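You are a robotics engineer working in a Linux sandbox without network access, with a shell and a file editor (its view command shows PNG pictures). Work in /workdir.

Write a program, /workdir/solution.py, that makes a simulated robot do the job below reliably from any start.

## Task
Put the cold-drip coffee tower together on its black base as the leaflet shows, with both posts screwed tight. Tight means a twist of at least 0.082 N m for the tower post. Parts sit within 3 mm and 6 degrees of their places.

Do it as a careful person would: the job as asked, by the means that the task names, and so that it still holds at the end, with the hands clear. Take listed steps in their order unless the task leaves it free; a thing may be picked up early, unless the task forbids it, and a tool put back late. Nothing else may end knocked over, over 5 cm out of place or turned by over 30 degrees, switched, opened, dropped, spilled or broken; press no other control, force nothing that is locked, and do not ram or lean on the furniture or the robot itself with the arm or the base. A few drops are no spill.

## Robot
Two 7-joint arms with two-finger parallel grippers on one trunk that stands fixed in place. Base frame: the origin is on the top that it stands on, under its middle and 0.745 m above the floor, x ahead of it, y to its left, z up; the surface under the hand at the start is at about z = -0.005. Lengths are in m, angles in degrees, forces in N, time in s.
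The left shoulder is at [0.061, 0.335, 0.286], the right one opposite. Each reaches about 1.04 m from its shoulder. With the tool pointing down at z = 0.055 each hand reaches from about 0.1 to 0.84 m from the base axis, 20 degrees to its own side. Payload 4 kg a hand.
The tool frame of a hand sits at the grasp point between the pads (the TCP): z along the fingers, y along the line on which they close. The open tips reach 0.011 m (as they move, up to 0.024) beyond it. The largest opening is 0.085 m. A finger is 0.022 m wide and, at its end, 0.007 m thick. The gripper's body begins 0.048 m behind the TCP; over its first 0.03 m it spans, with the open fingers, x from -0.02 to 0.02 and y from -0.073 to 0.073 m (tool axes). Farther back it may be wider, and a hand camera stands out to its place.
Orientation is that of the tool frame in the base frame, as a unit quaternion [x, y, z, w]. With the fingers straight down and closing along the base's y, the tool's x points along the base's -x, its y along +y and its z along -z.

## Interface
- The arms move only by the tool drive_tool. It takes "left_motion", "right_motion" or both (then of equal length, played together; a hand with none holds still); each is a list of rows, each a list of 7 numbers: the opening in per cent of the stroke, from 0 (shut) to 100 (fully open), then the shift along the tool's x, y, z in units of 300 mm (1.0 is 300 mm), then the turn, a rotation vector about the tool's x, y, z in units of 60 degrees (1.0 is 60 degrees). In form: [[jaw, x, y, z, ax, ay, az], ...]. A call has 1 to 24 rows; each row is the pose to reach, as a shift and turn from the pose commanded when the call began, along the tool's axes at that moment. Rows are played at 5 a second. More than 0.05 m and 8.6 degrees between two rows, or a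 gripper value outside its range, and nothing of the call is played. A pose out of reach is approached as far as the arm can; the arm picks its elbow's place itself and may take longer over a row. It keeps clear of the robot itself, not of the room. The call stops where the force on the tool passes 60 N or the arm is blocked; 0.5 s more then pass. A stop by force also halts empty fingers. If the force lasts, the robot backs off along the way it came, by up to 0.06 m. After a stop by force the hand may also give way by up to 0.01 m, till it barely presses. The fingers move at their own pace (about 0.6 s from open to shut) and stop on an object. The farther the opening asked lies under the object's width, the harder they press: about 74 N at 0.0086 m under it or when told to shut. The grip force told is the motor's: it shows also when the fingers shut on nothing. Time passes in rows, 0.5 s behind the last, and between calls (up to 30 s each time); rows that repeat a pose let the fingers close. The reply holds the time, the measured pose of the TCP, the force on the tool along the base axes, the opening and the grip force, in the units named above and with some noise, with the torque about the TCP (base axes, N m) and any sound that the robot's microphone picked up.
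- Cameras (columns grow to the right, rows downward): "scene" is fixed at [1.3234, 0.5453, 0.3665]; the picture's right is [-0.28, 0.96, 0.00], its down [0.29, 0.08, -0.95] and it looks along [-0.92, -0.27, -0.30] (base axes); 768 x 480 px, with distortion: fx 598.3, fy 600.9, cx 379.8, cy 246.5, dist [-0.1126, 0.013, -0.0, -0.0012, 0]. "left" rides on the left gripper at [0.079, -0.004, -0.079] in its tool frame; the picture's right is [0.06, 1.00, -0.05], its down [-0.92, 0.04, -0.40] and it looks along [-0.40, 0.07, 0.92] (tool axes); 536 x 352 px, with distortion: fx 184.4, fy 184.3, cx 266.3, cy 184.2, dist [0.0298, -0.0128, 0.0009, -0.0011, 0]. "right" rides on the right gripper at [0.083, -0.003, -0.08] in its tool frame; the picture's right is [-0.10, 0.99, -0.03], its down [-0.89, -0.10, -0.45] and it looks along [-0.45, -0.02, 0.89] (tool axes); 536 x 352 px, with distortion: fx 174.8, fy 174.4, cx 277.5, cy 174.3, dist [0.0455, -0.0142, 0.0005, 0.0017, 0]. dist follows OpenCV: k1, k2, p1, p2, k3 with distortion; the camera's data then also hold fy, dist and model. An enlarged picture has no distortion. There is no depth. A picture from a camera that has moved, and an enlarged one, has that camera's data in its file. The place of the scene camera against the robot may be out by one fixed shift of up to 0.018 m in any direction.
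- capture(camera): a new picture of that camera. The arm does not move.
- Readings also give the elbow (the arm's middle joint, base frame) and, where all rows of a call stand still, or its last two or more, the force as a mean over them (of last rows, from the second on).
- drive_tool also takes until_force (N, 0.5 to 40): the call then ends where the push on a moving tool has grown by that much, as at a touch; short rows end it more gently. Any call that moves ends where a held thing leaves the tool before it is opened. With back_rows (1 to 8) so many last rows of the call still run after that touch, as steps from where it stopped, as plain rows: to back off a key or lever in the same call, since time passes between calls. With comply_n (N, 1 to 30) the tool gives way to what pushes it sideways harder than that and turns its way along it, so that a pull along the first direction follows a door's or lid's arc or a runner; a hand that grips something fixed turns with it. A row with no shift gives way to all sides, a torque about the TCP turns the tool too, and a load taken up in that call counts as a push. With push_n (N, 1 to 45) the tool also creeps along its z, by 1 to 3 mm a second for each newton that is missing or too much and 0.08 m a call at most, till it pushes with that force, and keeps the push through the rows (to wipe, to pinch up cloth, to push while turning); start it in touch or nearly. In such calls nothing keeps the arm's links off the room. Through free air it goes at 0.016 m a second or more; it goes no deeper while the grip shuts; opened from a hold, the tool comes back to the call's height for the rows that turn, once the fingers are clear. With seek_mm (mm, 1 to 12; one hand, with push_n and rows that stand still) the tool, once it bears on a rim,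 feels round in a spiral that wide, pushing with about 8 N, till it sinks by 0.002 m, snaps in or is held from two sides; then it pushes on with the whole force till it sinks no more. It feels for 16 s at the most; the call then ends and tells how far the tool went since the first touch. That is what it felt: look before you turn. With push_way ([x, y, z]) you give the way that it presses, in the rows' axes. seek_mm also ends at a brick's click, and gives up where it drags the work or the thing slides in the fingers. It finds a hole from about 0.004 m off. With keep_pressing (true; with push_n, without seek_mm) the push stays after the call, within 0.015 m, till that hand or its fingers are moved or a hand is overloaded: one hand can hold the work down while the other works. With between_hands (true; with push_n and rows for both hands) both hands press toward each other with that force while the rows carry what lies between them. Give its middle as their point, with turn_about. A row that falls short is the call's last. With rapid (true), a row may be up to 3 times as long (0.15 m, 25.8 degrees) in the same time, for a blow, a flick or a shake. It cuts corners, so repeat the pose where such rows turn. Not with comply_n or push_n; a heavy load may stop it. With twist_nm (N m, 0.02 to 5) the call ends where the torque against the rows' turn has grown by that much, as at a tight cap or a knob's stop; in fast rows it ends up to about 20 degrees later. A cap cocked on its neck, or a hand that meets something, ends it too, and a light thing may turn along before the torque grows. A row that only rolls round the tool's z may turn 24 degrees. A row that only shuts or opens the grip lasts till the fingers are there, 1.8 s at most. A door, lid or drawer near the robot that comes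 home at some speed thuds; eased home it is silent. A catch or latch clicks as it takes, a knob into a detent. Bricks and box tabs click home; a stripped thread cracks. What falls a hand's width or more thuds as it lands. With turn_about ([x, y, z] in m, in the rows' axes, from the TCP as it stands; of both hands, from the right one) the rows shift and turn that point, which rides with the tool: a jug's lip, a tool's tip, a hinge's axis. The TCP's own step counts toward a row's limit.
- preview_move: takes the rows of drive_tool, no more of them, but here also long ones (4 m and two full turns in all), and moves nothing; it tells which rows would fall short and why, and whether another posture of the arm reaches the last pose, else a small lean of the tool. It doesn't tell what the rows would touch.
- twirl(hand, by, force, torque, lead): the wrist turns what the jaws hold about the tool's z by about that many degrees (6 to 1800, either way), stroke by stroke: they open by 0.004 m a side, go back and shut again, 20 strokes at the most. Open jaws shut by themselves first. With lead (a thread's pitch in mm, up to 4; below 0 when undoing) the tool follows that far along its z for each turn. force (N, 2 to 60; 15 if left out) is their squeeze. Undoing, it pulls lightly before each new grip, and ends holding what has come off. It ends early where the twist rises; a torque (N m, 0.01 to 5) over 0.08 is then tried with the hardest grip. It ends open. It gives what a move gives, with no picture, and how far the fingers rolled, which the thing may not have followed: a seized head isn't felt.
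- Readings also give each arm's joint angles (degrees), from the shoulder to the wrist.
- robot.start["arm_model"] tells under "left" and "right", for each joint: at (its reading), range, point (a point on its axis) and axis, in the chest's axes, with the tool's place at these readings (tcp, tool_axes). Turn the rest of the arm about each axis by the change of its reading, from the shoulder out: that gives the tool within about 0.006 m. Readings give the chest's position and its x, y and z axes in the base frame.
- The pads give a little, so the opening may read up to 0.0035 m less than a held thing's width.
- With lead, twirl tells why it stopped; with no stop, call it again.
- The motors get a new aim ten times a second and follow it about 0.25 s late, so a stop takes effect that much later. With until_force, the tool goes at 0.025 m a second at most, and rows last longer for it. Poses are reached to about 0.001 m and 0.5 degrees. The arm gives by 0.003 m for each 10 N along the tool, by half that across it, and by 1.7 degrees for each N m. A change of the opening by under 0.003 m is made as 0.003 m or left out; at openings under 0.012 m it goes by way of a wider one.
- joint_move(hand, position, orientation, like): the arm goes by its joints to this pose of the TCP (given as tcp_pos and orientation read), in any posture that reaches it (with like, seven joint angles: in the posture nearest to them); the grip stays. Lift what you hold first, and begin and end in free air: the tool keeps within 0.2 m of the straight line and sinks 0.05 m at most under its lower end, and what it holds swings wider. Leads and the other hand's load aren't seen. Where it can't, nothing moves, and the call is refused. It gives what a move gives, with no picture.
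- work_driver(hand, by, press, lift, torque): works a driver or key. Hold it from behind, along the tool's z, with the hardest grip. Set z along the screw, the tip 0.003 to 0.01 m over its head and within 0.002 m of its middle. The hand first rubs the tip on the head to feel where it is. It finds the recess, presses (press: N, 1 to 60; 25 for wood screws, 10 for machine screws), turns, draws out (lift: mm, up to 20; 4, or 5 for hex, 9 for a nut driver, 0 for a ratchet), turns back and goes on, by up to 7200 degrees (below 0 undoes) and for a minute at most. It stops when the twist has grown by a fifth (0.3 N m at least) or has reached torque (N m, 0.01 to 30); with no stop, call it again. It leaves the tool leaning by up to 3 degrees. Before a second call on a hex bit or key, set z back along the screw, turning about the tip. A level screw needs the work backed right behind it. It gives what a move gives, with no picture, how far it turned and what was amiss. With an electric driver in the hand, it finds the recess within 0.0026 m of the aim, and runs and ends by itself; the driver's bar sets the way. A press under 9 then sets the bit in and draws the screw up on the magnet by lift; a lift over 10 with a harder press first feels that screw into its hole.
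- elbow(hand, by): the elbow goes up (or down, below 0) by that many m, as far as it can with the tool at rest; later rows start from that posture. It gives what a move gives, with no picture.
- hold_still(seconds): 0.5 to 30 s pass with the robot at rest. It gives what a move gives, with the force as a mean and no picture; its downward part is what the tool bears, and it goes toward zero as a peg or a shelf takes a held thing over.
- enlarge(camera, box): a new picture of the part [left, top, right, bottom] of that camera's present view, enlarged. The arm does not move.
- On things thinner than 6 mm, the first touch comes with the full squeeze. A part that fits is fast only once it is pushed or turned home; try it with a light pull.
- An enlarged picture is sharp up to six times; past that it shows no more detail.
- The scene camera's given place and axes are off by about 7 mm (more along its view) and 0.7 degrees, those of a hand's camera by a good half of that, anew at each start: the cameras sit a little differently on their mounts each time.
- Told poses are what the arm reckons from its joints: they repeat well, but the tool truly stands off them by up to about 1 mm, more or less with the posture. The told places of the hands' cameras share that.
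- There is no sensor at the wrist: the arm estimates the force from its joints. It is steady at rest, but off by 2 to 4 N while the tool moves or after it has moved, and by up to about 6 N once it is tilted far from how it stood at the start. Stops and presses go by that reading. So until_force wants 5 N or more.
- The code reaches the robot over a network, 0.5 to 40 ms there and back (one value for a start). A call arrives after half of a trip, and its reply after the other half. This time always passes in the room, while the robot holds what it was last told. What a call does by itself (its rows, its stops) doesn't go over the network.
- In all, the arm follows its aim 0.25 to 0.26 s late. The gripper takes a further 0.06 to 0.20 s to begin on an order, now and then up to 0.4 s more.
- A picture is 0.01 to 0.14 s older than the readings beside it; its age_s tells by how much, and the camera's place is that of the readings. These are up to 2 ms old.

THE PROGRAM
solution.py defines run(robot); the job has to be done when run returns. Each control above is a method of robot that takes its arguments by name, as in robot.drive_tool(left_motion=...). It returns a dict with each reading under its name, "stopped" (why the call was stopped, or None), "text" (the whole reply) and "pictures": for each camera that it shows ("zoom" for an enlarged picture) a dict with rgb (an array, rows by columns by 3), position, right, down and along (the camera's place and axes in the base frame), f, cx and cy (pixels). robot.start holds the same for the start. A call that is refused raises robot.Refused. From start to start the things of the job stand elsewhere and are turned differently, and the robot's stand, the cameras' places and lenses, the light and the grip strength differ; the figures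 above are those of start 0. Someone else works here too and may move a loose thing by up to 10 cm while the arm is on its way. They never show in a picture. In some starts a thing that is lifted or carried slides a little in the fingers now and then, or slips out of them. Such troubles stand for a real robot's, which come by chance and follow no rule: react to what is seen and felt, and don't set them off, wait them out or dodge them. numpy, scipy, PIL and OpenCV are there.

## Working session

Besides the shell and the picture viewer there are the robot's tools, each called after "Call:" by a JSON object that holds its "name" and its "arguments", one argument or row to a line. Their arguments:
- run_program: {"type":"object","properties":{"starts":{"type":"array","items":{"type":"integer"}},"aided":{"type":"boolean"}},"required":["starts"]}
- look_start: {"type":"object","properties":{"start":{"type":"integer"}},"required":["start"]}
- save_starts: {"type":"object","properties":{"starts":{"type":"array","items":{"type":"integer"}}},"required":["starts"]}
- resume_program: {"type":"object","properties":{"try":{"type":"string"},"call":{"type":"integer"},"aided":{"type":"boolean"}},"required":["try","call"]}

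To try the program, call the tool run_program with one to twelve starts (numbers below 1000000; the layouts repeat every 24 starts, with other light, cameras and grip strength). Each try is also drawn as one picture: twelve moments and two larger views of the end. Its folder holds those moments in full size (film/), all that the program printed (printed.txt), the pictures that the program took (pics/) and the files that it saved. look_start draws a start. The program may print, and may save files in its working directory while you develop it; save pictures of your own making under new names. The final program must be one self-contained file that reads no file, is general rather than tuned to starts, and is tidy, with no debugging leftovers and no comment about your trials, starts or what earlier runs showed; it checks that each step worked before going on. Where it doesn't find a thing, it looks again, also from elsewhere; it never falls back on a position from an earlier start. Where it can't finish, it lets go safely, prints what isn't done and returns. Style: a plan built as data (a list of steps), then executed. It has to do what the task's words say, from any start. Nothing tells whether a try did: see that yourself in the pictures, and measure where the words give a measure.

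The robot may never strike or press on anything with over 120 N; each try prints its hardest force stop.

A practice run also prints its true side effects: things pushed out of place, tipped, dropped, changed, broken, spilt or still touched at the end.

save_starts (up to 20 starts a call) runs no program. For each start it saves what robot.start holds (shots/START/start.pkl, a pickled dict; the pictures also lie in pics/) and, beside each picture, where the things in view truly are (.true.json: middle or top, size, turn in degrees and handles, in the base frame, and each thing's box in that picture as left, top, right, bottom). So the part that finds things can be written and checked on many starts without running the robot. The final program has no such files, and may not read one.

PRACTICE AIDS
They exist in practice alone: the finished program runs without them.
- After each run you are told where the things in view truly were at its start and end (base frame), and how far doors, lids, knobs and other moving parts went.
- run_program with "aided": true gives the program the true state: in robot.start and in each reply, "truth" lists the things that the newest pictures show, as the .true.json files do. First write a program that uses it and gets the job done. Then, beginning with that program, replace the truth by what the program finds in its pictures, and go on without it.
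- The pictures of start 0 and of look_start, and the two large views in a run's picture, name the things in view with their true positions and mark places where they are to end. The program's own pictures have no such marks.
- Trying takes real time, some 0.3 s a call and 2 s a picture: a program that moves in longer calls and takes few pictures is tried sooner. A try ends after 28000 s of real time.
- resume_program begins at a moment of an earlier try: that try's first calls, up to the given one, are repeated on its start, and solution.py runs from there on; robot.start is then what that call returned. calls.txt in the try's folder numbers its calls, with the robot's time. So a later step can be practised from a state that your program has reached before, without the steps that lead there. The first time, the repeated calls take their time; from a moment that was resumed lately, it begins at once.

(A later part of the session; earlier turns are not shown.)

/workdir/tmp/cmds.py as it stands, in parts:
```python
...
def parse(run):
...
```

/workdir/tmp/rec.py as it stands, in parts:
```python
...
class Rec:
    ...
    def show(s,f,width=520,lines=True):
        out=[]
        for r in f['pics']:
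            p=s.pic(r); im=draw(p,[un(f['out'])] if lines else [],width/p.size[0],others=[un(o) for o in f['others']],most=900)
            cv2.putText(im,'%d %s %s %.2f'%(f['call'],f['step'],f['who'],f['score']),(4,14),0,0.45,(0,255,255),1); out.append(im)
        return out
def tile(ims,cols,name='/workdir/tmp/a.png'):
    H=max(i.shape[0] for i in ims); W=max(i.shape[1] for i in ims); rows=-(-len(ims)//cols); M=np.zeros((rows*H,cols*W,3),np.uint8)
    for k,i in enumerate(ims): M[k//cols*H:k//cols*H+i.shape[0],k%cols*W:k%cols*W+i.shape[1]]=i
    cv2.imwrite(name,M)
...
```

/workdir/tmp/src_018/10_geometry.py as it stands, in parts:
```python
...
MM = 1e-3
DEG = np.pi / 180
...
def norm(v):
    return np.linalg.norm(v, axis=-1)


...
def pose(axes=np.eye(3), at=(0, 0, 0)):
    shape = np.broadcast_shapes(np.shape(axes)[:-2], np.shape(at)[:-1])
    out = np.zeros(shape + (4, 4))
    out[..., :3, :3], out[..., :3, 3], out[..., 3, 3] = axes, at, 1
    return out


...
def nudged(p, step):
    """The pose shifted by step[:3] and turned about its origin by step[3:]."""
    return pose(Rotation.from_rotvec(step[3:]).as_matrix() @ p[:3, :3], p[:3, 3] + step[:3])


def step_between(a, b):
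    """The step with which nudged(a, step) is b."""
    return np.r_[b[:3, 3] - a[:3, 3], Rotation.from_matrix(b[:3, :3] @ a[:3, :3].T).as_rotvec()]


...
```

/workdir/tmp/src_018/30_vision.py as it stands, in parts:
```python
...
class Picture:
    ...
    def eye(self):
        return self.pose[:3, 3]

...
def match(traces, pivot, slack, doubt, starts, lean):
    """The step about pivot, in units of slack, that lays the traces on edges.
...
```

View /workdir/tmp/a.png

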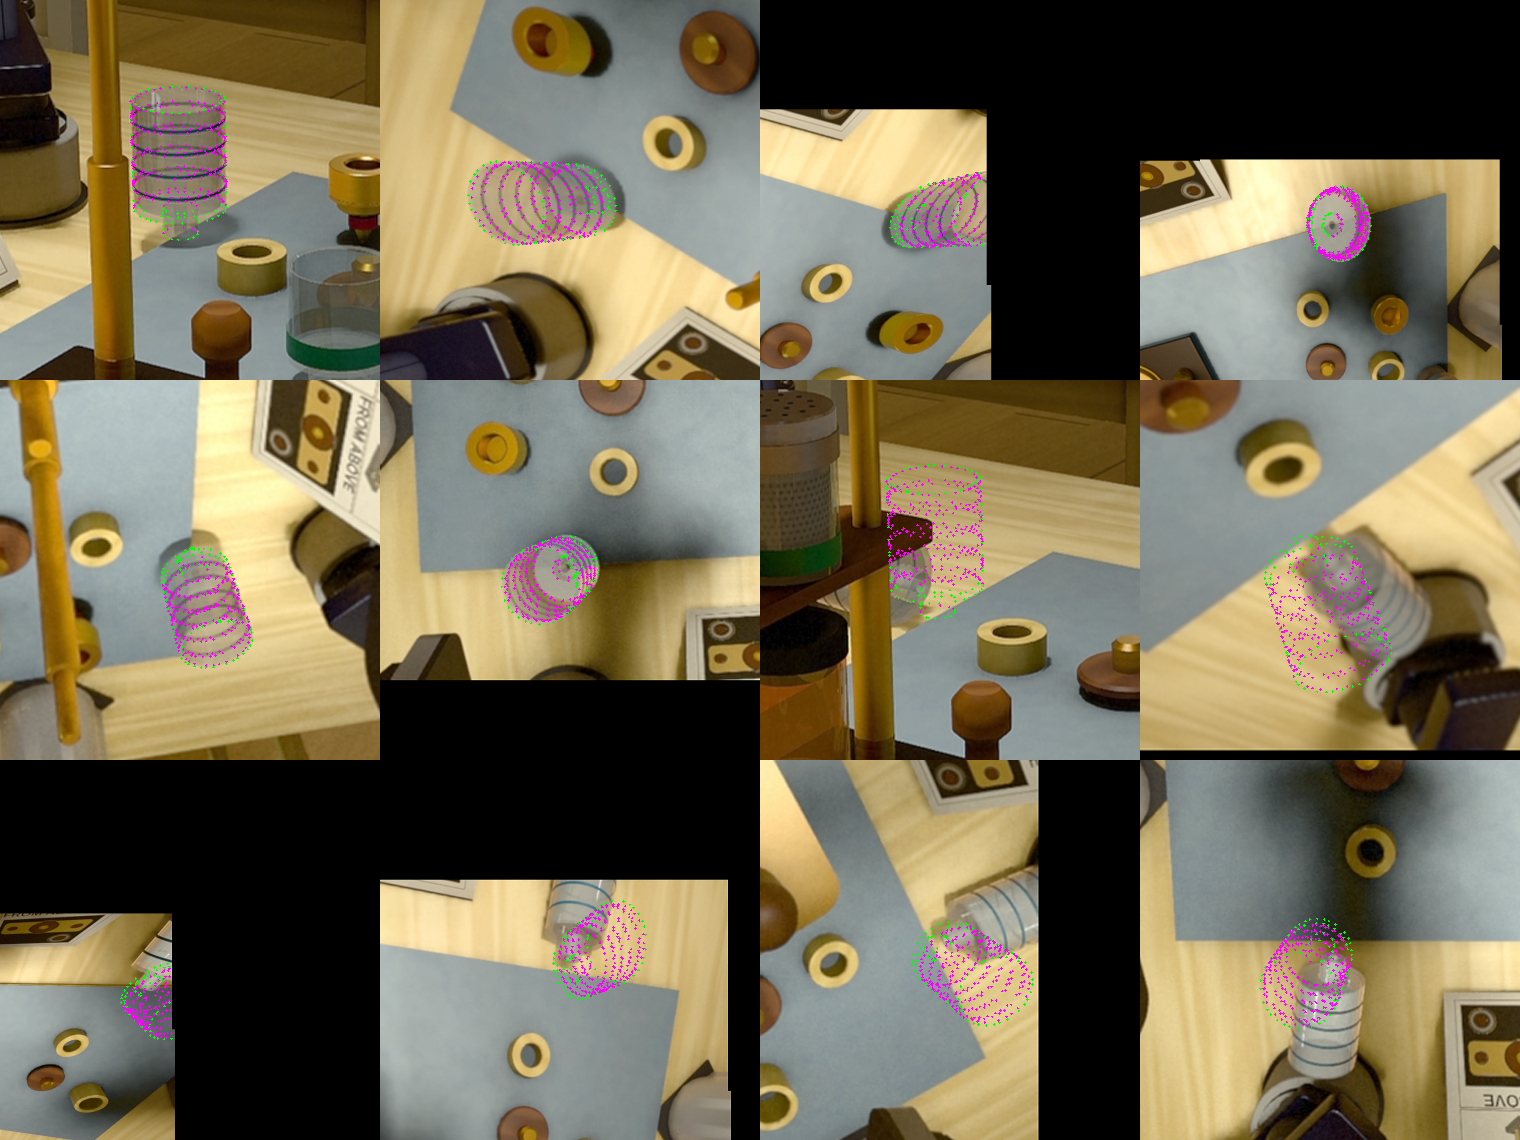

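```bash
cd /workdir/tmp && grep -E "TROUBLE|hold down|\] (cup|valve|lid)" ../runs/018_start0/log.txt | cut -c1-140; python - <<'E'
from cmds import *
P=parse('018_start0')
import re
T=[int(re.match(r'\[(\d+)',l)[1]) for l in open('/workdir/runs/018_start0/log.txt') if 'TROUBLE' in l]
for n,name,k,r in P:
    if any(t-1<=n<=t for t in T[1:3]):
        print(n,k,{a:b for a,b in r.items() if not a.startswith(('left','chest')) and 'force' not in a and 'moment' not in a})
E
cat ../runs/018*/replies.txt | tr '|' '\n' | grep -vE "^ *(\[|t:|left_|right_|chest|stopped|fingers rolled|strokes|(left|right) joints allow)" | sed 's/[0-9.]\+/N/g' | cut -c1-220 | sort | uniq -c; grep -c "short" ../runs/018*/replies.txt
```

```text
[124 160s 317r]   hold down right 3.01 [ 74. -59.  29.] 35.00
[206 371s 754r]   hold down right 3.19 [-72. -58.  29.] 35.00
[216 500s 1101r] TROUBLE second post there is no free way for the arm
[307 588s 1181r]   hold down right 3.20 [-72. -58.  29.] 35.00
[499 853s 1507r] cup right -15 -3.34 2.15
[513 883s 1530r] TROUBLE cup drive_tool was refused: row 1 steps farther than a row can; nothing moved
[593 969s 1611r] cup left 0 -0.00 0.84
[722 1136s 1788r] valve right 23 7.06 3.29
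[730 1153s 1798r] TROUBLE valve drive_tool was refused: row 1 steps farther than a row can; nothing moved
[808 1220s 1855r] valve right 23 7.06 3.34
[814 1232s 1863r] TROUBLE valve drive_tool was refused: row 1 steps farther than a row can; nothing moved
[892 1297s 1933r] valve right 23 7.06 3.53
[898 1323s 1946r] TROUBLE valve drive_tool was refused: row 1 steps farther than a row can; nothing moved
[974 1384s 2014r] valve right 15 4.34 4.28
[1109 1563s 2214r] lid right 31 6.23 1.53
[1123 1580s 2230r] TROUBLE lid its seat is not to be seen
[1205 1662s 2295r] lid left -7 -2.44 1.53
512 {'right_motion': (6, [44.69, -14.37, 0.04, -53.3, -0.0, -0.0, 0.0])} {'t': 878.8, 'right_tcp_pos': [0.1858, 0.1722, 0.1245], 'right_orientation': [0.793, 0.595, -0.105, 0.079], 'right_grip_width': 0.0517, 'right_joint angles': [59.2, 54.1, -36.3, 66.6, 25.6, 82.6, -19.7], 'right_elbow': [0.2391, -0.042, 0.5361], "right joints allow a turn about the tool's z of": [200.0, -220.0]}
513 {'right_motion': (17, [44.69, -2.66, 320.24, -285.73, -28.02, 0.01, -104.27])} {'t': 883.0, 'right_tcp_pos': [0.5138, 0.1521, 0.3999], 'right_orientation': [-0.016, 0.991, 0.001, 0.132], 'right_grip_width': 0.0517, 'right_joint angles': [51.9, 56.0, -38.3, 1.2, 50.7, 112.9, 135.2], 'right_elbow': [0.279, -0.0611, 0.5241], "right joints allow a turn about the tool's z of": [70.0, -40.0]}
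729 {'right_motion': (7, [52.82, -78.09, 0.06, 183.49, -0.07, 0.08, 0.05])} {'t': 1152.1, 'right_tcp_pos': [0.1545, 0.2597, 0.2813], 'right_orientation': [0.791, 0.579, 0.159, -0.118], 'right_grip_width': 0.0527, 'right_joint angles': [57.9, 31.1, -40.9, 82.0, 33.2, 54.7, -33.3], 'right_elbow': [0.179, -0.153, 0.6481], 'right hand out of reach, approached as far as the arm can': 'row 1 (row 1: the arm would meet the other arm; short by 0.027 m and 0.0 degrees)', "right joints allow a turn about the tool's z of": [20.0, -140.0]}
730 {'right_motion': (15, [52.82, -28.68, 0.06, 67.67, -0.02, 0.02, -0.0]), 'until_force': 9} {'t': 1152.9, 'right_tcp_pos': [0.1544, 0.2597, 0.2813], 'right_orientation': [0.791, 0.579, 0.158, -0.118], 'right_grip_width': 0.0527, 'right_joint angles': [57.9, 31.1, -40.9, 82.0, 33.2, 54.7, -33.3], 'right_elbow': [0.179, -0.153, 0.6481], 'right hand out of reach, approached as far as the arm can': 'row 1 (row 1: the arm would meet the other arm; short by 0.005 m and 0.0 degrees)', "right joints allow a turn about the tool's z of": [20.0, -140.0]}
      9  right hand out of reach, approached as far as the arm can: row N (row N: the arm would meet the other arm; short by N m and N degrees) 
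../runs/018_start0/replies.txt:9
../runs/018_start1/replies.txt:0
../runs/018_start10/replies.txt:0
../runs/018_start18/replies.txt:0
../runs/018_start2/replies.txt:0
../runs/018_start20/replies.txt:0
../runs/018_start3/replies.txt:0
../runs/018_start5/replies.txt:0
```

```bash
cd /workdir/tmp && python cmds.py 018_start0 513 517 | cut -c1-220; python - <<'E'
from cmds import *
import glob
for d in sorted(glob.glob('/workdir/runs/018*')):
    run=d.split('/')[-1]; prev={}; out=[]; mb=200
    for n,name,k,r in parse(run):
        T={h:pose(Rotation.from_quat(r[h+'_orientation']).as_matrix(),r[h+'_tcp_pos']) for h in('left','right')}
        for h in T:
            mb=min(mb,r[h+'_joint angles'][3])
            if h+'_motion' in k and prev and not any(a.startswith('stopped') for a in r) and 'push_n' not in k:
                row=np.array(k[h+'_motion'][1][1:]); C=prev[h]@nudged(np.eye(4),row*([MM]*3+[DEG]*3)); e=step_between(C,T[h])
                if norm(e[:3])>3*MM or norm(e[3:])>1.5*DEG: out.append('%d%s:%.0fmm/%.0fd'%(n,h[0],norm(e[:3])/MM,norm(e[3:])/DEG))
        prev=T
    print(run,mb,*out)
E
rm -f a.png; python - <<'E'
from rec import *
ims=[]
for run in ('018_start0','018_start20'):
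    R=Rec(run)
    for f in R.fits:
        if f['who']=='views' and f['score']<0.42: ims+=R.show(f,500); print(run,f['call'],f['step'],f['score'],f['seen'])
tile(ims,3)
E
```

```text
513 r drive 883.0 [  -2.7  320.2 -285.7  -28.     0.  -104.3] err [  1.43  -2.32 -34.18   0.44  -0.21  -0.22] [51.9, 56.0, -38.3, 1.2, 50.7, 112.9, 135.2] 
514 r drive 886.6 [59.3 -8.2 57.  11.  11.3 89.9] err [  1.82  -0.75 -32.52   0.53   0.01  -0.03] [42.7, 52.1, -33.5, 24.2, 27.5, 106.3, 35.4] 
515 r drive 889.7 [-25.8 -72.5  60.   13.2 -11.8  97.5] err [  1.46  -0.66 -33.25   0.36  -0.2   -0.34] [36.9, 46.0, -24.1, 49.2, 4.2, 94.7, -61.9] 
516 r drive 892.2 [ 38.4  -0.1 145.    0.   -0.1  -0.1] err [  0.61   0.71 -32.77   0.49   0.07   0.03] [35.1, 52.5, -23.8, 65.2, 6.2, 73.1, -60.1] 
517 r drive 895.7 [11.8  0.1 45.7 -0.  -0.1 -0.2] err [  0.71   1.4  -33.08   0.35  -0.03  -0.12] [35.4, 55.9, -22.9, 67.6, 6.7, 67.5, -59.5] 
018_start0 1.2 79r:3mm/1d 134r:12mm/1d 216r:10mm/1d 301l:3mm/0d 315r:9mm/1d 522r:4mm/1d 568r:3mm/0d 659r:3mm/0d 727r:192mm/0d 729r:199mm/0d 730r:73mm/0d 811r:195mm/0d 813r:203mm/0d 814r:75mm/0d 824l:3mm/1d 895r:194mm/0d 897r:201mm/0d 898r:73mm/0d 900r:4mm/0d 908l:4mm/1d 944l:4mm/0d 1013r:4mm/0d 1131r:3mm/0d
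018_start1 17.8 151l:7mm/0d 210l:4mm/0d 211l:4mm/0d 656r:3mm/1d 771r:4mm/0d 783l:4mm/0d 1105r:3mm/0d
018_start10 18.0 22l:3mm/0d 102r:4mm/0d 150l:9mm/1d 214l:7mm/0d 215l:4mm/0d
018_start18 8.1 14l:3mm/0d 46l:3mm/0d 80r:4mm/1d 118l:3mm/1d 125l:9mm/1d 185l:6mm/0d
018_start2 41.7 14l:3mm/1d 136l:10mm/1d 193l:7mm/0d
018_start20 22.2 96r:4mm/0d 168l:11mm/1d 247l:8mm/0d
018_start3 13.6 131l:8mm/1d 183l:6mm/1d
018_start5 16.1 14l:3mm/0d 85r:4mm/0d 137l:8mm/1d 196l:7mm/0d 517r:3mm/0d
018_start0 1090 flask 0.4082892335235766 1.0
018_start0 1123 lid 0.0 0.0
018_start20 682 basket 0.09940286959229656 0.21370967741935487
018_start20 844 spreader 0.383442161336366 0.5073260073260073
```

View /workdir/tmp/a.png

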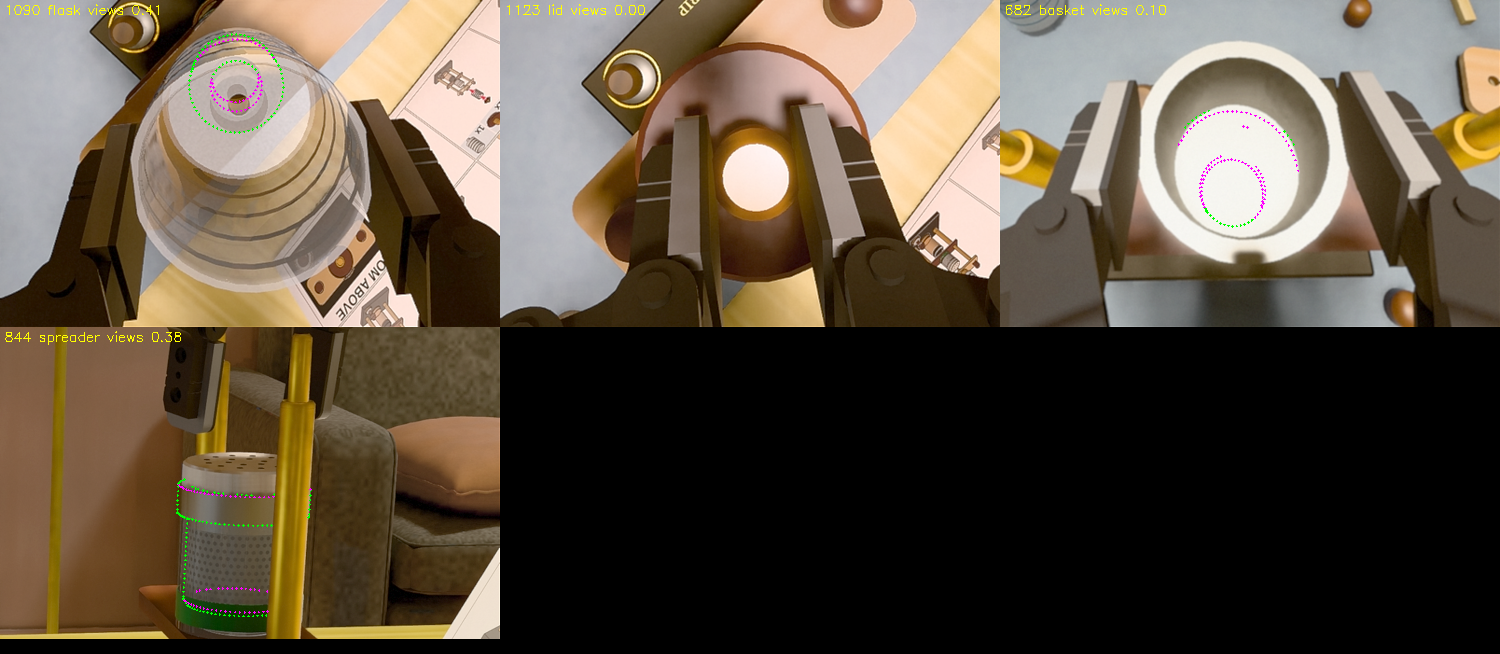

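```bash
cd /workdir && wc -l src/* && cat src/10_geometry* src/20_shapes* src/25_kit* src/27_plan*
```

```text
  105 src/10_geometry.py
  214 src/20_shapes.py
   49 src/25_kit.py
   28 src/27_plan.py
  292 src/30_vision.py
  291 src/40_arms.py
  104 src/50_routes.py
  292 src/60_bench.py
   98 src/70_grasps.py
  333 src/80_build.py
   17 src/90_run.py
 1823 total
"""Builds the cold-drip coffee tower on its base, in the order of the leaflet.

The hands' cameras survey the bench and are calibrated on the base.  Things are
found and measured by fitting outlines of their shapes to edges in the
pictures.  PLAN lists the steps; each one picks a part, measures it in the
fingers, sets it on its seat under a force guard and checks how it sits.

Poses are 4 x 4 matrices in the robot's base frame.  Lengths are in metres,
except in the tables of shapes, which are in millimetres.
"""
import itertools
from collections import Counter, namedtuple

import cv2
import numpy as np
from scipy import ndimage
from scipy.spatial.distance import cdist
from scipy.spatial.transform import Rotation

MM = 1e-3
DEG = np.pi / 180
UP = np.array([0.0, 0.0, 1.0])


class Trouble(Exception):
    """A step has not worked out."""


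# ---------------------------------------------------------------- geometry

def norm(v):
    return np.linalg.norm(v, axis=-1)


def unit(v):
    return v / np.maximum(norm(v), 1e-12)[..., None]


def dot(a, b):
    return np.einsum("...i,...i->...", a, b)


def angle(a, b):
    """The angle between two directions, in degrees."""
    return np.arccos(np.clip(dot(unit(a), unit(b)), -1, 1)) / DEG


def pose(axes=np.eye(3), at=(0, 0, 0)):
    shape = np.broadcast_shapes(np.shape(axes)[:-2], np.shape(at)[:-1])
    out = np.zeros(shape + (4, 4))
    out[..., :3, :3], out[..., :3, 3], out[..., 3, 3] = axes, at, 1
    return out


def shift(x=0.0, y=0.0, z=0.0):
    return pose(at=np.stack(np.broadcast_arrays(x, y, z), -1))


def turn(axis, degrees):
    """A turn, or an array of turns, about "x", "y" or "z"."""
    i, j = {"x": (1, 2), "y": (2, 0), "z": (0, 1)}[axis]
    a = np.asarray(degrees) * DEG
    out = np.tile(np.eye(4), a.shape + (1, 1))
    out[..., i, i] = out[..., j, j] = np.cos(a)
    out[..., j, i], out[..., i, j] = np.sin(a), -np.sin(a)
    return out


def inv(p):
    return np.linalg.inv(p)


def apply(p, points):
    """Points given in the pose (or poses) p, in the outer frame."""
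    return points @ np.swapaxes(p[..., :3, :3], -1, -2) + p[..., None, :3, 3]


def within(p, points):
    """Points of the outer frame, as seen from the pose p."""
    return (points - p[:3, 3]) @ p[:3, :3]


def nudged(p, step):
    """The pose shifted by step[:3] and turned about its origin by step[3:]."""
    return pose(Rotation.from_rotvec(step[3:]).as_matrix() @ p[:3, :3], p[:3, 3] + step[:3])


def step_between(a, b):
    """The step with which nudged(a, step) is b."""
    return np.r_[b[:3, 3] - a[:3, 3], Rotation.from_matrix(b[:3, :3] @ a[:3, :3].T).as_rotvec()]


def line(a, b, stride):
    """Poses that lead from a to b, no more than stride and 8 degrees apart."""
    step = step_between(a, b)
    count = int(max(norm(step[:3]) / stride, norm(step[3:]) / (8 * DEG))) + 1
    return np.array([nudged(a, step * k / count) for k in range(1, count + 1)])


def aligned(p, axis):
    """The pose turned by the least that lays its z along axis."""
    way = unit(np.cross(p[:3, 2], axis) + 1e-9 * p[:3, 0])
    return nudged(p, np.r_[0, 0, 0, way * angle(p[:3, 2], axis) * DEG])


# ------------------------------------------------------------------ shapes

class Shape:
    """A profile of (radius, height) points turned about z.

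    stretch draws it out to a rounded slab, bores are (x, radius) of holes
    through it, marks are painted circles, and extras are (shape, x, y) of
    pieces that stand on it.  Nothing is hidden behind a clear shape.
    """
    CELL, RIM, SPACING = 0.25, 12.0, 2.0

    def __init__(self, profile, stretch=(0, 0), bores=(), marks=(), extras=(), clear=False):
        self.profile, self.stretch = np.array(profile, float), np.array(stretch, float)
        self.bores, self.extras, self.clear = bores, extras, clear
        self.round = not self.stretch.any()
        self.foot, self.top = self.profile[:, 1].min(), self.profile[:, 1].max()
        self.radius = self.profile[:, 0].max() + norm(self.stretch)
        self.girth = self.profile[:, 0].max() + self.stretch[1]
        self.middle = np.array([0, 0, (self.foot + self.top) / 2])
        self.extent = np.hypot(self.radius, (self.top - self.foot) / 2)
        edges = [self._edges(self.profile, self.stretch)]
        for r, z in marks:
            edges.append(self._circle(r, z, (1, 0), (1, 0), self.stretch))
        for x, r in bores:
            wall = np.array([(r + 1, self.top), (r, self.top), (r, self.foot), (r + 1, self.foot)])
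            edges.append(self._edges(wall, np.zeros(2)) + np.r_[x, np.zeros(12)])
        edges += [shape.edges + np.r_[x, y, np.zeros(11)] for shape, x, y in extras]
        self.edges = np.vstack(edges)
        order = np.arange(len(self.edges)) * 0.618034 % 1 / (1 + 3 * self.edges[:, 12])
        self.skin = self.edges[np.argsort(order), :3]
        self._corner = np.array([0, self.foot - self.RIM])
        self._field = self._distance_field()

    def _circle(self, r, z, face_a, face_b, stretch):
        """Rows of (point, tangent, normals of both faces, 1) round the shape."""
        count = 4 * max(2, round(np.pi / 2 * r / self.SPACING))
        a = (np.arange(count) + 0.5) * 2 * np.pi / count
        out = np.c_[np.cos(a), np.sin(a)]
        xy = r * out + np.sign(out) * stretch
        for way in np.array([(1, 0), (0, 1), (-1, 0), (0, -1)]):
            count = int(2 * abs(way[::-1]) @ stretch / self.SPACING)
            along = (np.arange(count)[:, None] + 0.5) / max(count, 1) * 2 - 1
            xy = np.vstack([xy, way * (stretch + r) + along * way[::-1] * stretch])
            out = np.vstack([out, np.tile(way, (count, 1))])
        one = np.ones(len(xy))
        return np.c_[xy, z * one, -out[:, 1], out[:, 0], 0 * one,
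                     face_a[0] * out, face_a[1] * one, face_b[0] * out, face_b[1] * one, one]

    def _edges(self, profile, stretch):
        """The profile's corners, and lines on its walls that show only in outline."""
        runs = np.diff(profile, axis=0)
        faces = unit(runs[:, ::-1] * (1, -1))
        rows = [self._circle(*corner, a, b, stretch)
                for corner, a, b in zip(profile[1:], faces, faces[1:])]
        spin = turn("z", np.arange(2.5, 360, 5))[:, :3, :3]
        half = turn("z", 2.5)[:3, :3]
        for start, run, face in zip(profile, runs, faces):
            count = round(norm(run) / self.SPACING) if face[0] > 0.05 else 0
            normal = np.insert(face, 1, 0)
            for k in range(count):
                points = spin @ np.insert(start + run * (k + 0.5) / count, 1, 0)
                points[:, :2] += np.sign(points[:, :2]) * stretch
                rows.append(np.c_[points, spin @ np.insert(unit(run), 1, 0), spin @ half @ normal,
                                  spin @ half.T @ normal, np.zeros(len(spin))])
        return np.vstack(rows)

    def _distance_field(self):
        size = (self.profile.max(0) + self.RIM - self._corner) / self.CELL
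        solid = np.zeros(size[::-1].astype(int) + 1, np.uint8)
        corners = np.round((self.profile - self._corner) / self.CELL).astype(np.int32)
        cv2.fillPoly(solid, [corners], 1)
        inside = np.maximum(ndimage.distance_transform_edt(solid) - 1, 0)
        return ((ndimage.distance_transform_edt(1 - solid) - inside) * self.CELL).T

    def distance(self, points):
        """How far points lie outside the shape (below 0: inside)."""
        out = np.maximum(np.abs(points[..., :2]) - self.stretch, 0)
        r = np.hypot(out[..., 0], out[..., 1]) / self.CELL
        z = (points[..., 2] - self._corner[1]) / self.CELL
        i, j = np.minimum(r, self._field.shape[0] - 1), np.clip(z, 0, self._field.shape[1] - 1)
        far = self._field[(i + 0.5).astype(int), (j + 0.5).astype(int)]
        far = far + np.hypot(r - i, z - j) * self.CELL
        for x, radius in self.bores:
            far = np.maximum(far, radius - np.hypot(points[..., 0] - x, points[..., 1]))
        for shape, x, y in self.extras:
            far = np.minimum(far, shape.distance(points - (x, y, 0)))
        return far

    def rests(self):
        """The tilts about x at which the shape may lie on level ground."""
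        half = self.profile + (self.stretch[1], 0)
        hull = cv2.convexHull(np.vstack([half, half * (-1, 1)]).astype(np.float32))[:, 0].astype(float)
        tilts = [np.arctan2(side[1], side[0]) / DEG for side in np.roll(hull, -1, axis=0) - hull
                 if side[1] >= 0 and norm(side) > 12.5]
        return list({round(tilt / 15): tilt for tilt in tilts if tilt > 30}.values())

    def outline(self, eye, most):
        """Up to most edge points that show from eye: points, tangents, weights."""
        edges = self.edges
        sight = eye - edges[:, :3]
        a, b = dot(sight, edges[:, 6:9]) > 0, dot(sight, edges[:, 9:12]) > 0
        weight = np.where(a != b, 1.0, 0.5 * edges[:, 12] * (a | self.clear))
        shown = np.flatnonzero(weight)
        shown = shown[np.argsort(np.arange(len(shown)) * 0.618034 % 1)[:most * 3 // 2]]
        if not self.clear:
            steps = np.geomspace(1, min(2 * self.extent, 80), 28)[:, None, None]
            rays = edges[shown, :3] + steps * unit(sight[shown])
            shown = shown[self.distance(rays).min(0) > -0.2]
        shown = shown[:most]
        return edges[shown, :3], edges[shown, 3:6], weight[shown]


class Wires:
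    """Straight edges that always show, mirrored in y."""

    def __init__(self, lines):
        lines = np.concatenate([lines, np.multiply(lines, (1, -1, 1))])
        runs = [np.linspace(a, b, 3 + round(norm(b - a) / 1.5))[1:-1] for a, b in lines]
        self.points = np.vstack(runs)
        self.tangents = unit(np.vstack([np.gradient(run, axis=0) for run in runs]))
        self.middle, self.extent = np.zeros(3), norm(self.points).max()

    def outline(self, eye, most):
        return self.points, self.tangents, np.ones(len(self.points))


def ring(inner, outer, height, bevel=0.0):
    lip = [(inner + bevel, height)] if bevel else []
    return Shape([(inner, 0), (outer, 0), (outer, height), *lip, (inner, height - bevel), (inner, 0), (outer, 0)])


def slab(length, width, height, corner, **more):
    return Shape([(0, 0), (corner, 0), (corner, height), (0, height)],
                 stretch=(length / 2 - corner, width / 2 - corner), **more)


class Thing:
    """A shape at a pose; scale is in metres for each millimetre of the shape."""

    def __init__(self, kind, place, scale):
        self.kind, self.shape, self.pose, self.scale = kind, SHAPES[kind], place, scale

    def at(self, place):
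        return Thing(self.kind, place, self.scale)

    def point(self, x, y, z):
        return apply(self.pose, np.array([[x, y, z]]) * self.scale)[0]

    @property
    def middle(self):
        return self.point(*self.shape.middle)

    @property
    def axis(self):
        return self.pose[:3, 2]

    @property
    def extent(self):
        return self.shape.extent * self.scale

    @property
    def bounds(self):
        points = self.skin()
        return points.min(0) - 3 * MM, points.max(0) + 3 * MM

    def distance(self, points):
        return self.shape.distance(within(self.pose, points) / self.scale) * self.scale

    def skin(self, most=150):
        """Points spread over the thing's surface."""
        return apply(self.pose, self.shape.skin[:most] * self.scale)

    def outline(self, eye, most):
        points, tangents, weight = self.shape.outline(within(self.pose, eye) / self.scale, most)
        return apply(self.pose, points * self.scale), tangents @ self.pose[:3, :3].T, weight

    def hides(self, points, eye):
        """Which of the points this thing hides from eye."""
        sight = unit(eye - points)
        along = dot(self.middle - points, sight)
        near = norm(points + np.maximum(along, 0)[:, None] * sight - self.middle) < self.extent
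        if self.shape.clear or not near.any():
            return np.zeros(len(points), bool)
        steps = along[near] + np.arange(-self.extent, self.extent, 4 * MM)[:, None]
        steps = np.clip(steps, 2 * MM, norm(eye - points[near]))
        near[near] = self.distance(points[near] + steps[..., None] * sight[near]).min(0) < 0
        return near


class Group:
    """Things that are fitted as one body; its pose tells how far they have moved."""
    scale = 1.0

    def __init__(self, things, place=np.eye(4)):
        self.things, self.pose = things, place
        self.members = [thing.at(place @ thing.pose) for thing in things]
        self.middle = np.mean([thing.middle for thing in self.members], axis=0)
        self.extent = max(thing.extent for thing in things)

    def at(self, place):
        return Group(self.things, place)

    def outline(self, eye, most):
        outlines = []
        for thing in self.members:
            outline = thing.outline(eye, most)
            for other in self.members:
                if other is not thing:
                    shown = ~other.hides(outline[0], eye)
                    outline = [column[shown] for column in outline]
            outlines.append(outline)
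        return [np.concatenate(columns) for columns in zip(*outlines)]


POST_X, POST_Y = 66.0, -25.0
TAMPER_X, TAMPER_Y = -60.0, 40.0
MAT_Z, TABLE_Z = -20.0, -28.0
STUD = Shape([(0, 0), (2.95, 0), (2.95, 12.9), (2, 13.9), (0, 13.9)])
SHAPES = {
    "base": Shape([(0, MAT_Z), (3, MAT_Z), (3, -2.2), (0.8, 0), (0, 0)], stretch=(91.8, 66.8),
                  extras=[(ring(30, 32.85, 3.9, 0.9), 0, POST_Y), (ring(20.95, 23.85, 5.9, 0.9), TAMPER_X, TAMPER_Y),
                          (STUD, -POST_X, POST_Y), (STUD, POST_X, POST_Y)]),
    "post": Shape([(0, 0), (9.6, 0), (9.6, 115), (6.65, 115), (6.65, 230), (3.9, 230), (3.9, 254.4),
                   (2.6, 256), (0, 256)], marks=[(9.7, 13)]),
    "cork pad": Shape([(0, 0), (27, 0), (28.9, 1.8), (28.9, 13), (27.9, 14), (0, 14)]),
    "tamper": Shape([(0, 0), (20, 0), (20, 8), (7.6, 8), (7.6, 29.5), (13.9, 36), (13.9, 49.4), (9, 56), (0, 56)]),
    "carafe": Shape([(0, 0), (26, 0), (26.9, 1.2), (26.9, 68), (24.4, 68), (24.4, 4), (0, 4)], clear=True),
    "funnel": Shape([(4.8, 0), (23.8, 0), (23.8, 8), (27.9, 8), (27.9, 20), (23.8, 20), (4.8, 3.4), (4.8, 0)]),
    "dark shelf": slab(172, 56, 8, 10.5, bores=[(-POST_X, 7), (0, 16.6), (POST_X, 7)]),
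    "cup": Shape([(0, 0), (16, 0), (16, 15.3), (27, 15.3), (27, 66), (25, 66), (25, 17.7), (0, 17.7)],
                 marks=[(27.2, 19.5), (27.2, 31.4)], clear=True),
    "basket": Shape([(0, 0), (22, 0), (23.5, 2), (23.5, 40), (28, 40), (28, 52), (23, 52), (22, 2.5), (0, 2.5)]),
    "spreader": Shape([(0, 0), (22, 0), (22, 8), (26.9, 8), (26.9, 18), (0, 18)]),
    "pale shelf": slab(172, 56, 8, 10.5, bores=[(-POST_X, 4.1), (0, 16.5), (POST_X, 4.1)]),
    "valve": Shape([(0, 0), (1.8, 0), (4.2, 11), (9, 11), (9, 21), (15.9, 21), (15.9, 29.5), (20.8, 29.5),
                    (20.8, 50), (11.3, 50), (11.1, 33.5), (0, 33.5)]),
    "knob": Shape([(0, 0), (10.9, 0), (10.9, 17.7), (10, 22.5), (5.9, 27), (0, 27)]),
    "flask": Shape([(0, 0), (10.5, 0), (10.5, 17), (28, 17), (28, 85), (25.7, 85), (25.7, 20.3), (0, 20.3)],
                   marks=[(28.2, 32.2 + 14 * k + edge) for k in range(4) for edge in (-1.2, 1.2)], clear=True),
    "lid": Shape([(0, 0), (25, 0), (25, 8), (29, 8), (29, 11.5), (27.1, 14.3), (9.8, 14.3), (9.8, 27.7),
                  (7, 31), (0, 31)]),
    "mat": slab(859, 339, 8, 0.5),
    "leaflet": slab(415, 297, 3, 0.5),
    "stand": ring(10.8, 16.8, 39.4),
    "sleeve": ring(16.6, 22.9, 33),
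    "collar": ring(11.2, 19.9, 19),
    "stick": slab(10, 71, 11.5, 0.5),
    "pads": Wires([[(10.7, y, -26.5), (10.7, y, 8)] for y in (42.87, 44.4, 49.52)]
                  + [[(-11.2, 42.87, -26.5), (-11.2, 42.87, 8)], [(-8, 42.87, 10.9), (8, 42.87, 10.9)],
                     [(-11.2, 42.87, -26.54), (10.7, 42.87, -26.54)], [(9.3, 42.87, 9.5), (9.3, 49.52, 9.5)],
                     [(10.7, 42.87, -26.54), (10.7, 49.52, -26.54)]]),
}
HOLDERS = [("mat", 0, 30, TABLE_Z), ("stand", 200, -85, MAT_Z), ("stand", 290, -85, MAT_Z),
           ("collar", -250, -60, MAT_Z), ("sleeve", -330, 45, MAT_Z),
           ("stick", 228, 40, MAT_Z), ("stick", 312, 40, MAT_Z), ("stick", 228, 150, MAT_Z), ("stick", 312, 150, MAT_Z)]
TWO_SIDED = ("cork pad", "dark shelf", "pale shelf")
# Brightness and redness of each part, as logarithms against the mat.
LOOKS = {"post": (-0.93, 0.37), "cork pad": (0.11, 0.38), "tamper": (-1.2, 0.55), "carafe": (-0.8, 0.45),
         "funnel": (-1.9, 0.38), "dark shelf": (-0.86, 0.49), "cup": (-0.2, 0.1), "basket": (-0.4, 0.15),
         "spreader": (0.3, 0.16), "pale shelf": (0.19, 0.28), "valve": (-1.1, 0.36), "knob": (-1.0, 0.6),
         "flask": (-0.3, 0.1), "lid": (-0.97, 0.51)}


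# -------------------------------------------------------------------- plan

# The builder's action on a part, whose place is (x, y, z) on the base and is found by the
# guides.  On its way down it passes rims at these heights, and may be let go so far short.
Step = namedtuple("Step", "action name kind x y z guides rims short", defaults=[(0,)])
POSTS = ("first post", "second post")
PLAN = [
    Step("put", "first post", "post", -POST_X, POST_Y, 5, ["base"], [9.3]),
    Step("tighten", "first post", "post", -POST_X, POST_Y, 0, ["base"], [0]),
    Step("put", "second post", "post", POST_X, POST_Y, 5, ["base"], [9.3]),
    Step("tighten", "second post", "post", POST_X, POST_Y, 0, ["base"], [0]),
    Step("put", "cork pad", "cork pad", 0, POST_Y, 0, ["base"], [4]),
    Step("put", "tamper", "tamper", TAMPER_X, TAMPER_Y, 0, ["base"], [5]),
    Step("put", "carafe", "carafe", 0, POST_Y, 14, ["base", "cork pad"], [0]),
    Step("put", "funnel", "funnel", 0, POST_Y, 74, ["carafe"], [8]),
    Step("put", "dark shelf", "dark shelf", 0, POST_Y, 115, POSTS, [141, 115], (0, 4, 8, 16, 32)),
    Step("put", "cup", "cup", 0, POST_Y, 107.7, ["dark shelf"], [15.3]),
    Step("put", "basket", "basket", 0, POST_Y, 133.7, ["cup"], [40]),
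    Step("put", "spreader", "spreader", 0, POST_Y, 177.7, ["basket"], [8]),
    Step("put", "pale shelf", "pale shelf", 0, POST_Y, 230, POSTS, [26]),
    Step("put", "valve", "valve", 0, POST_Y, 208.5, ["pale shelf"], [29.5, 8.5]),
    Step("put", "first knob", "knob", -POST_X, POST_Y, 238, ["first post", "pale shelf"], [18]),
    Step("put", "second knob", "knob", POST_X, POST_Y, 238, ["second post", "pale shelf"], [18]),
    Step("put", "flask", "flask", 0, POST_Y, 241.5, ["valve"], [17]),
    Step("put", "lid", "lid", 0, POST_Y, 318.5, ["flask"], [8]),
]
```

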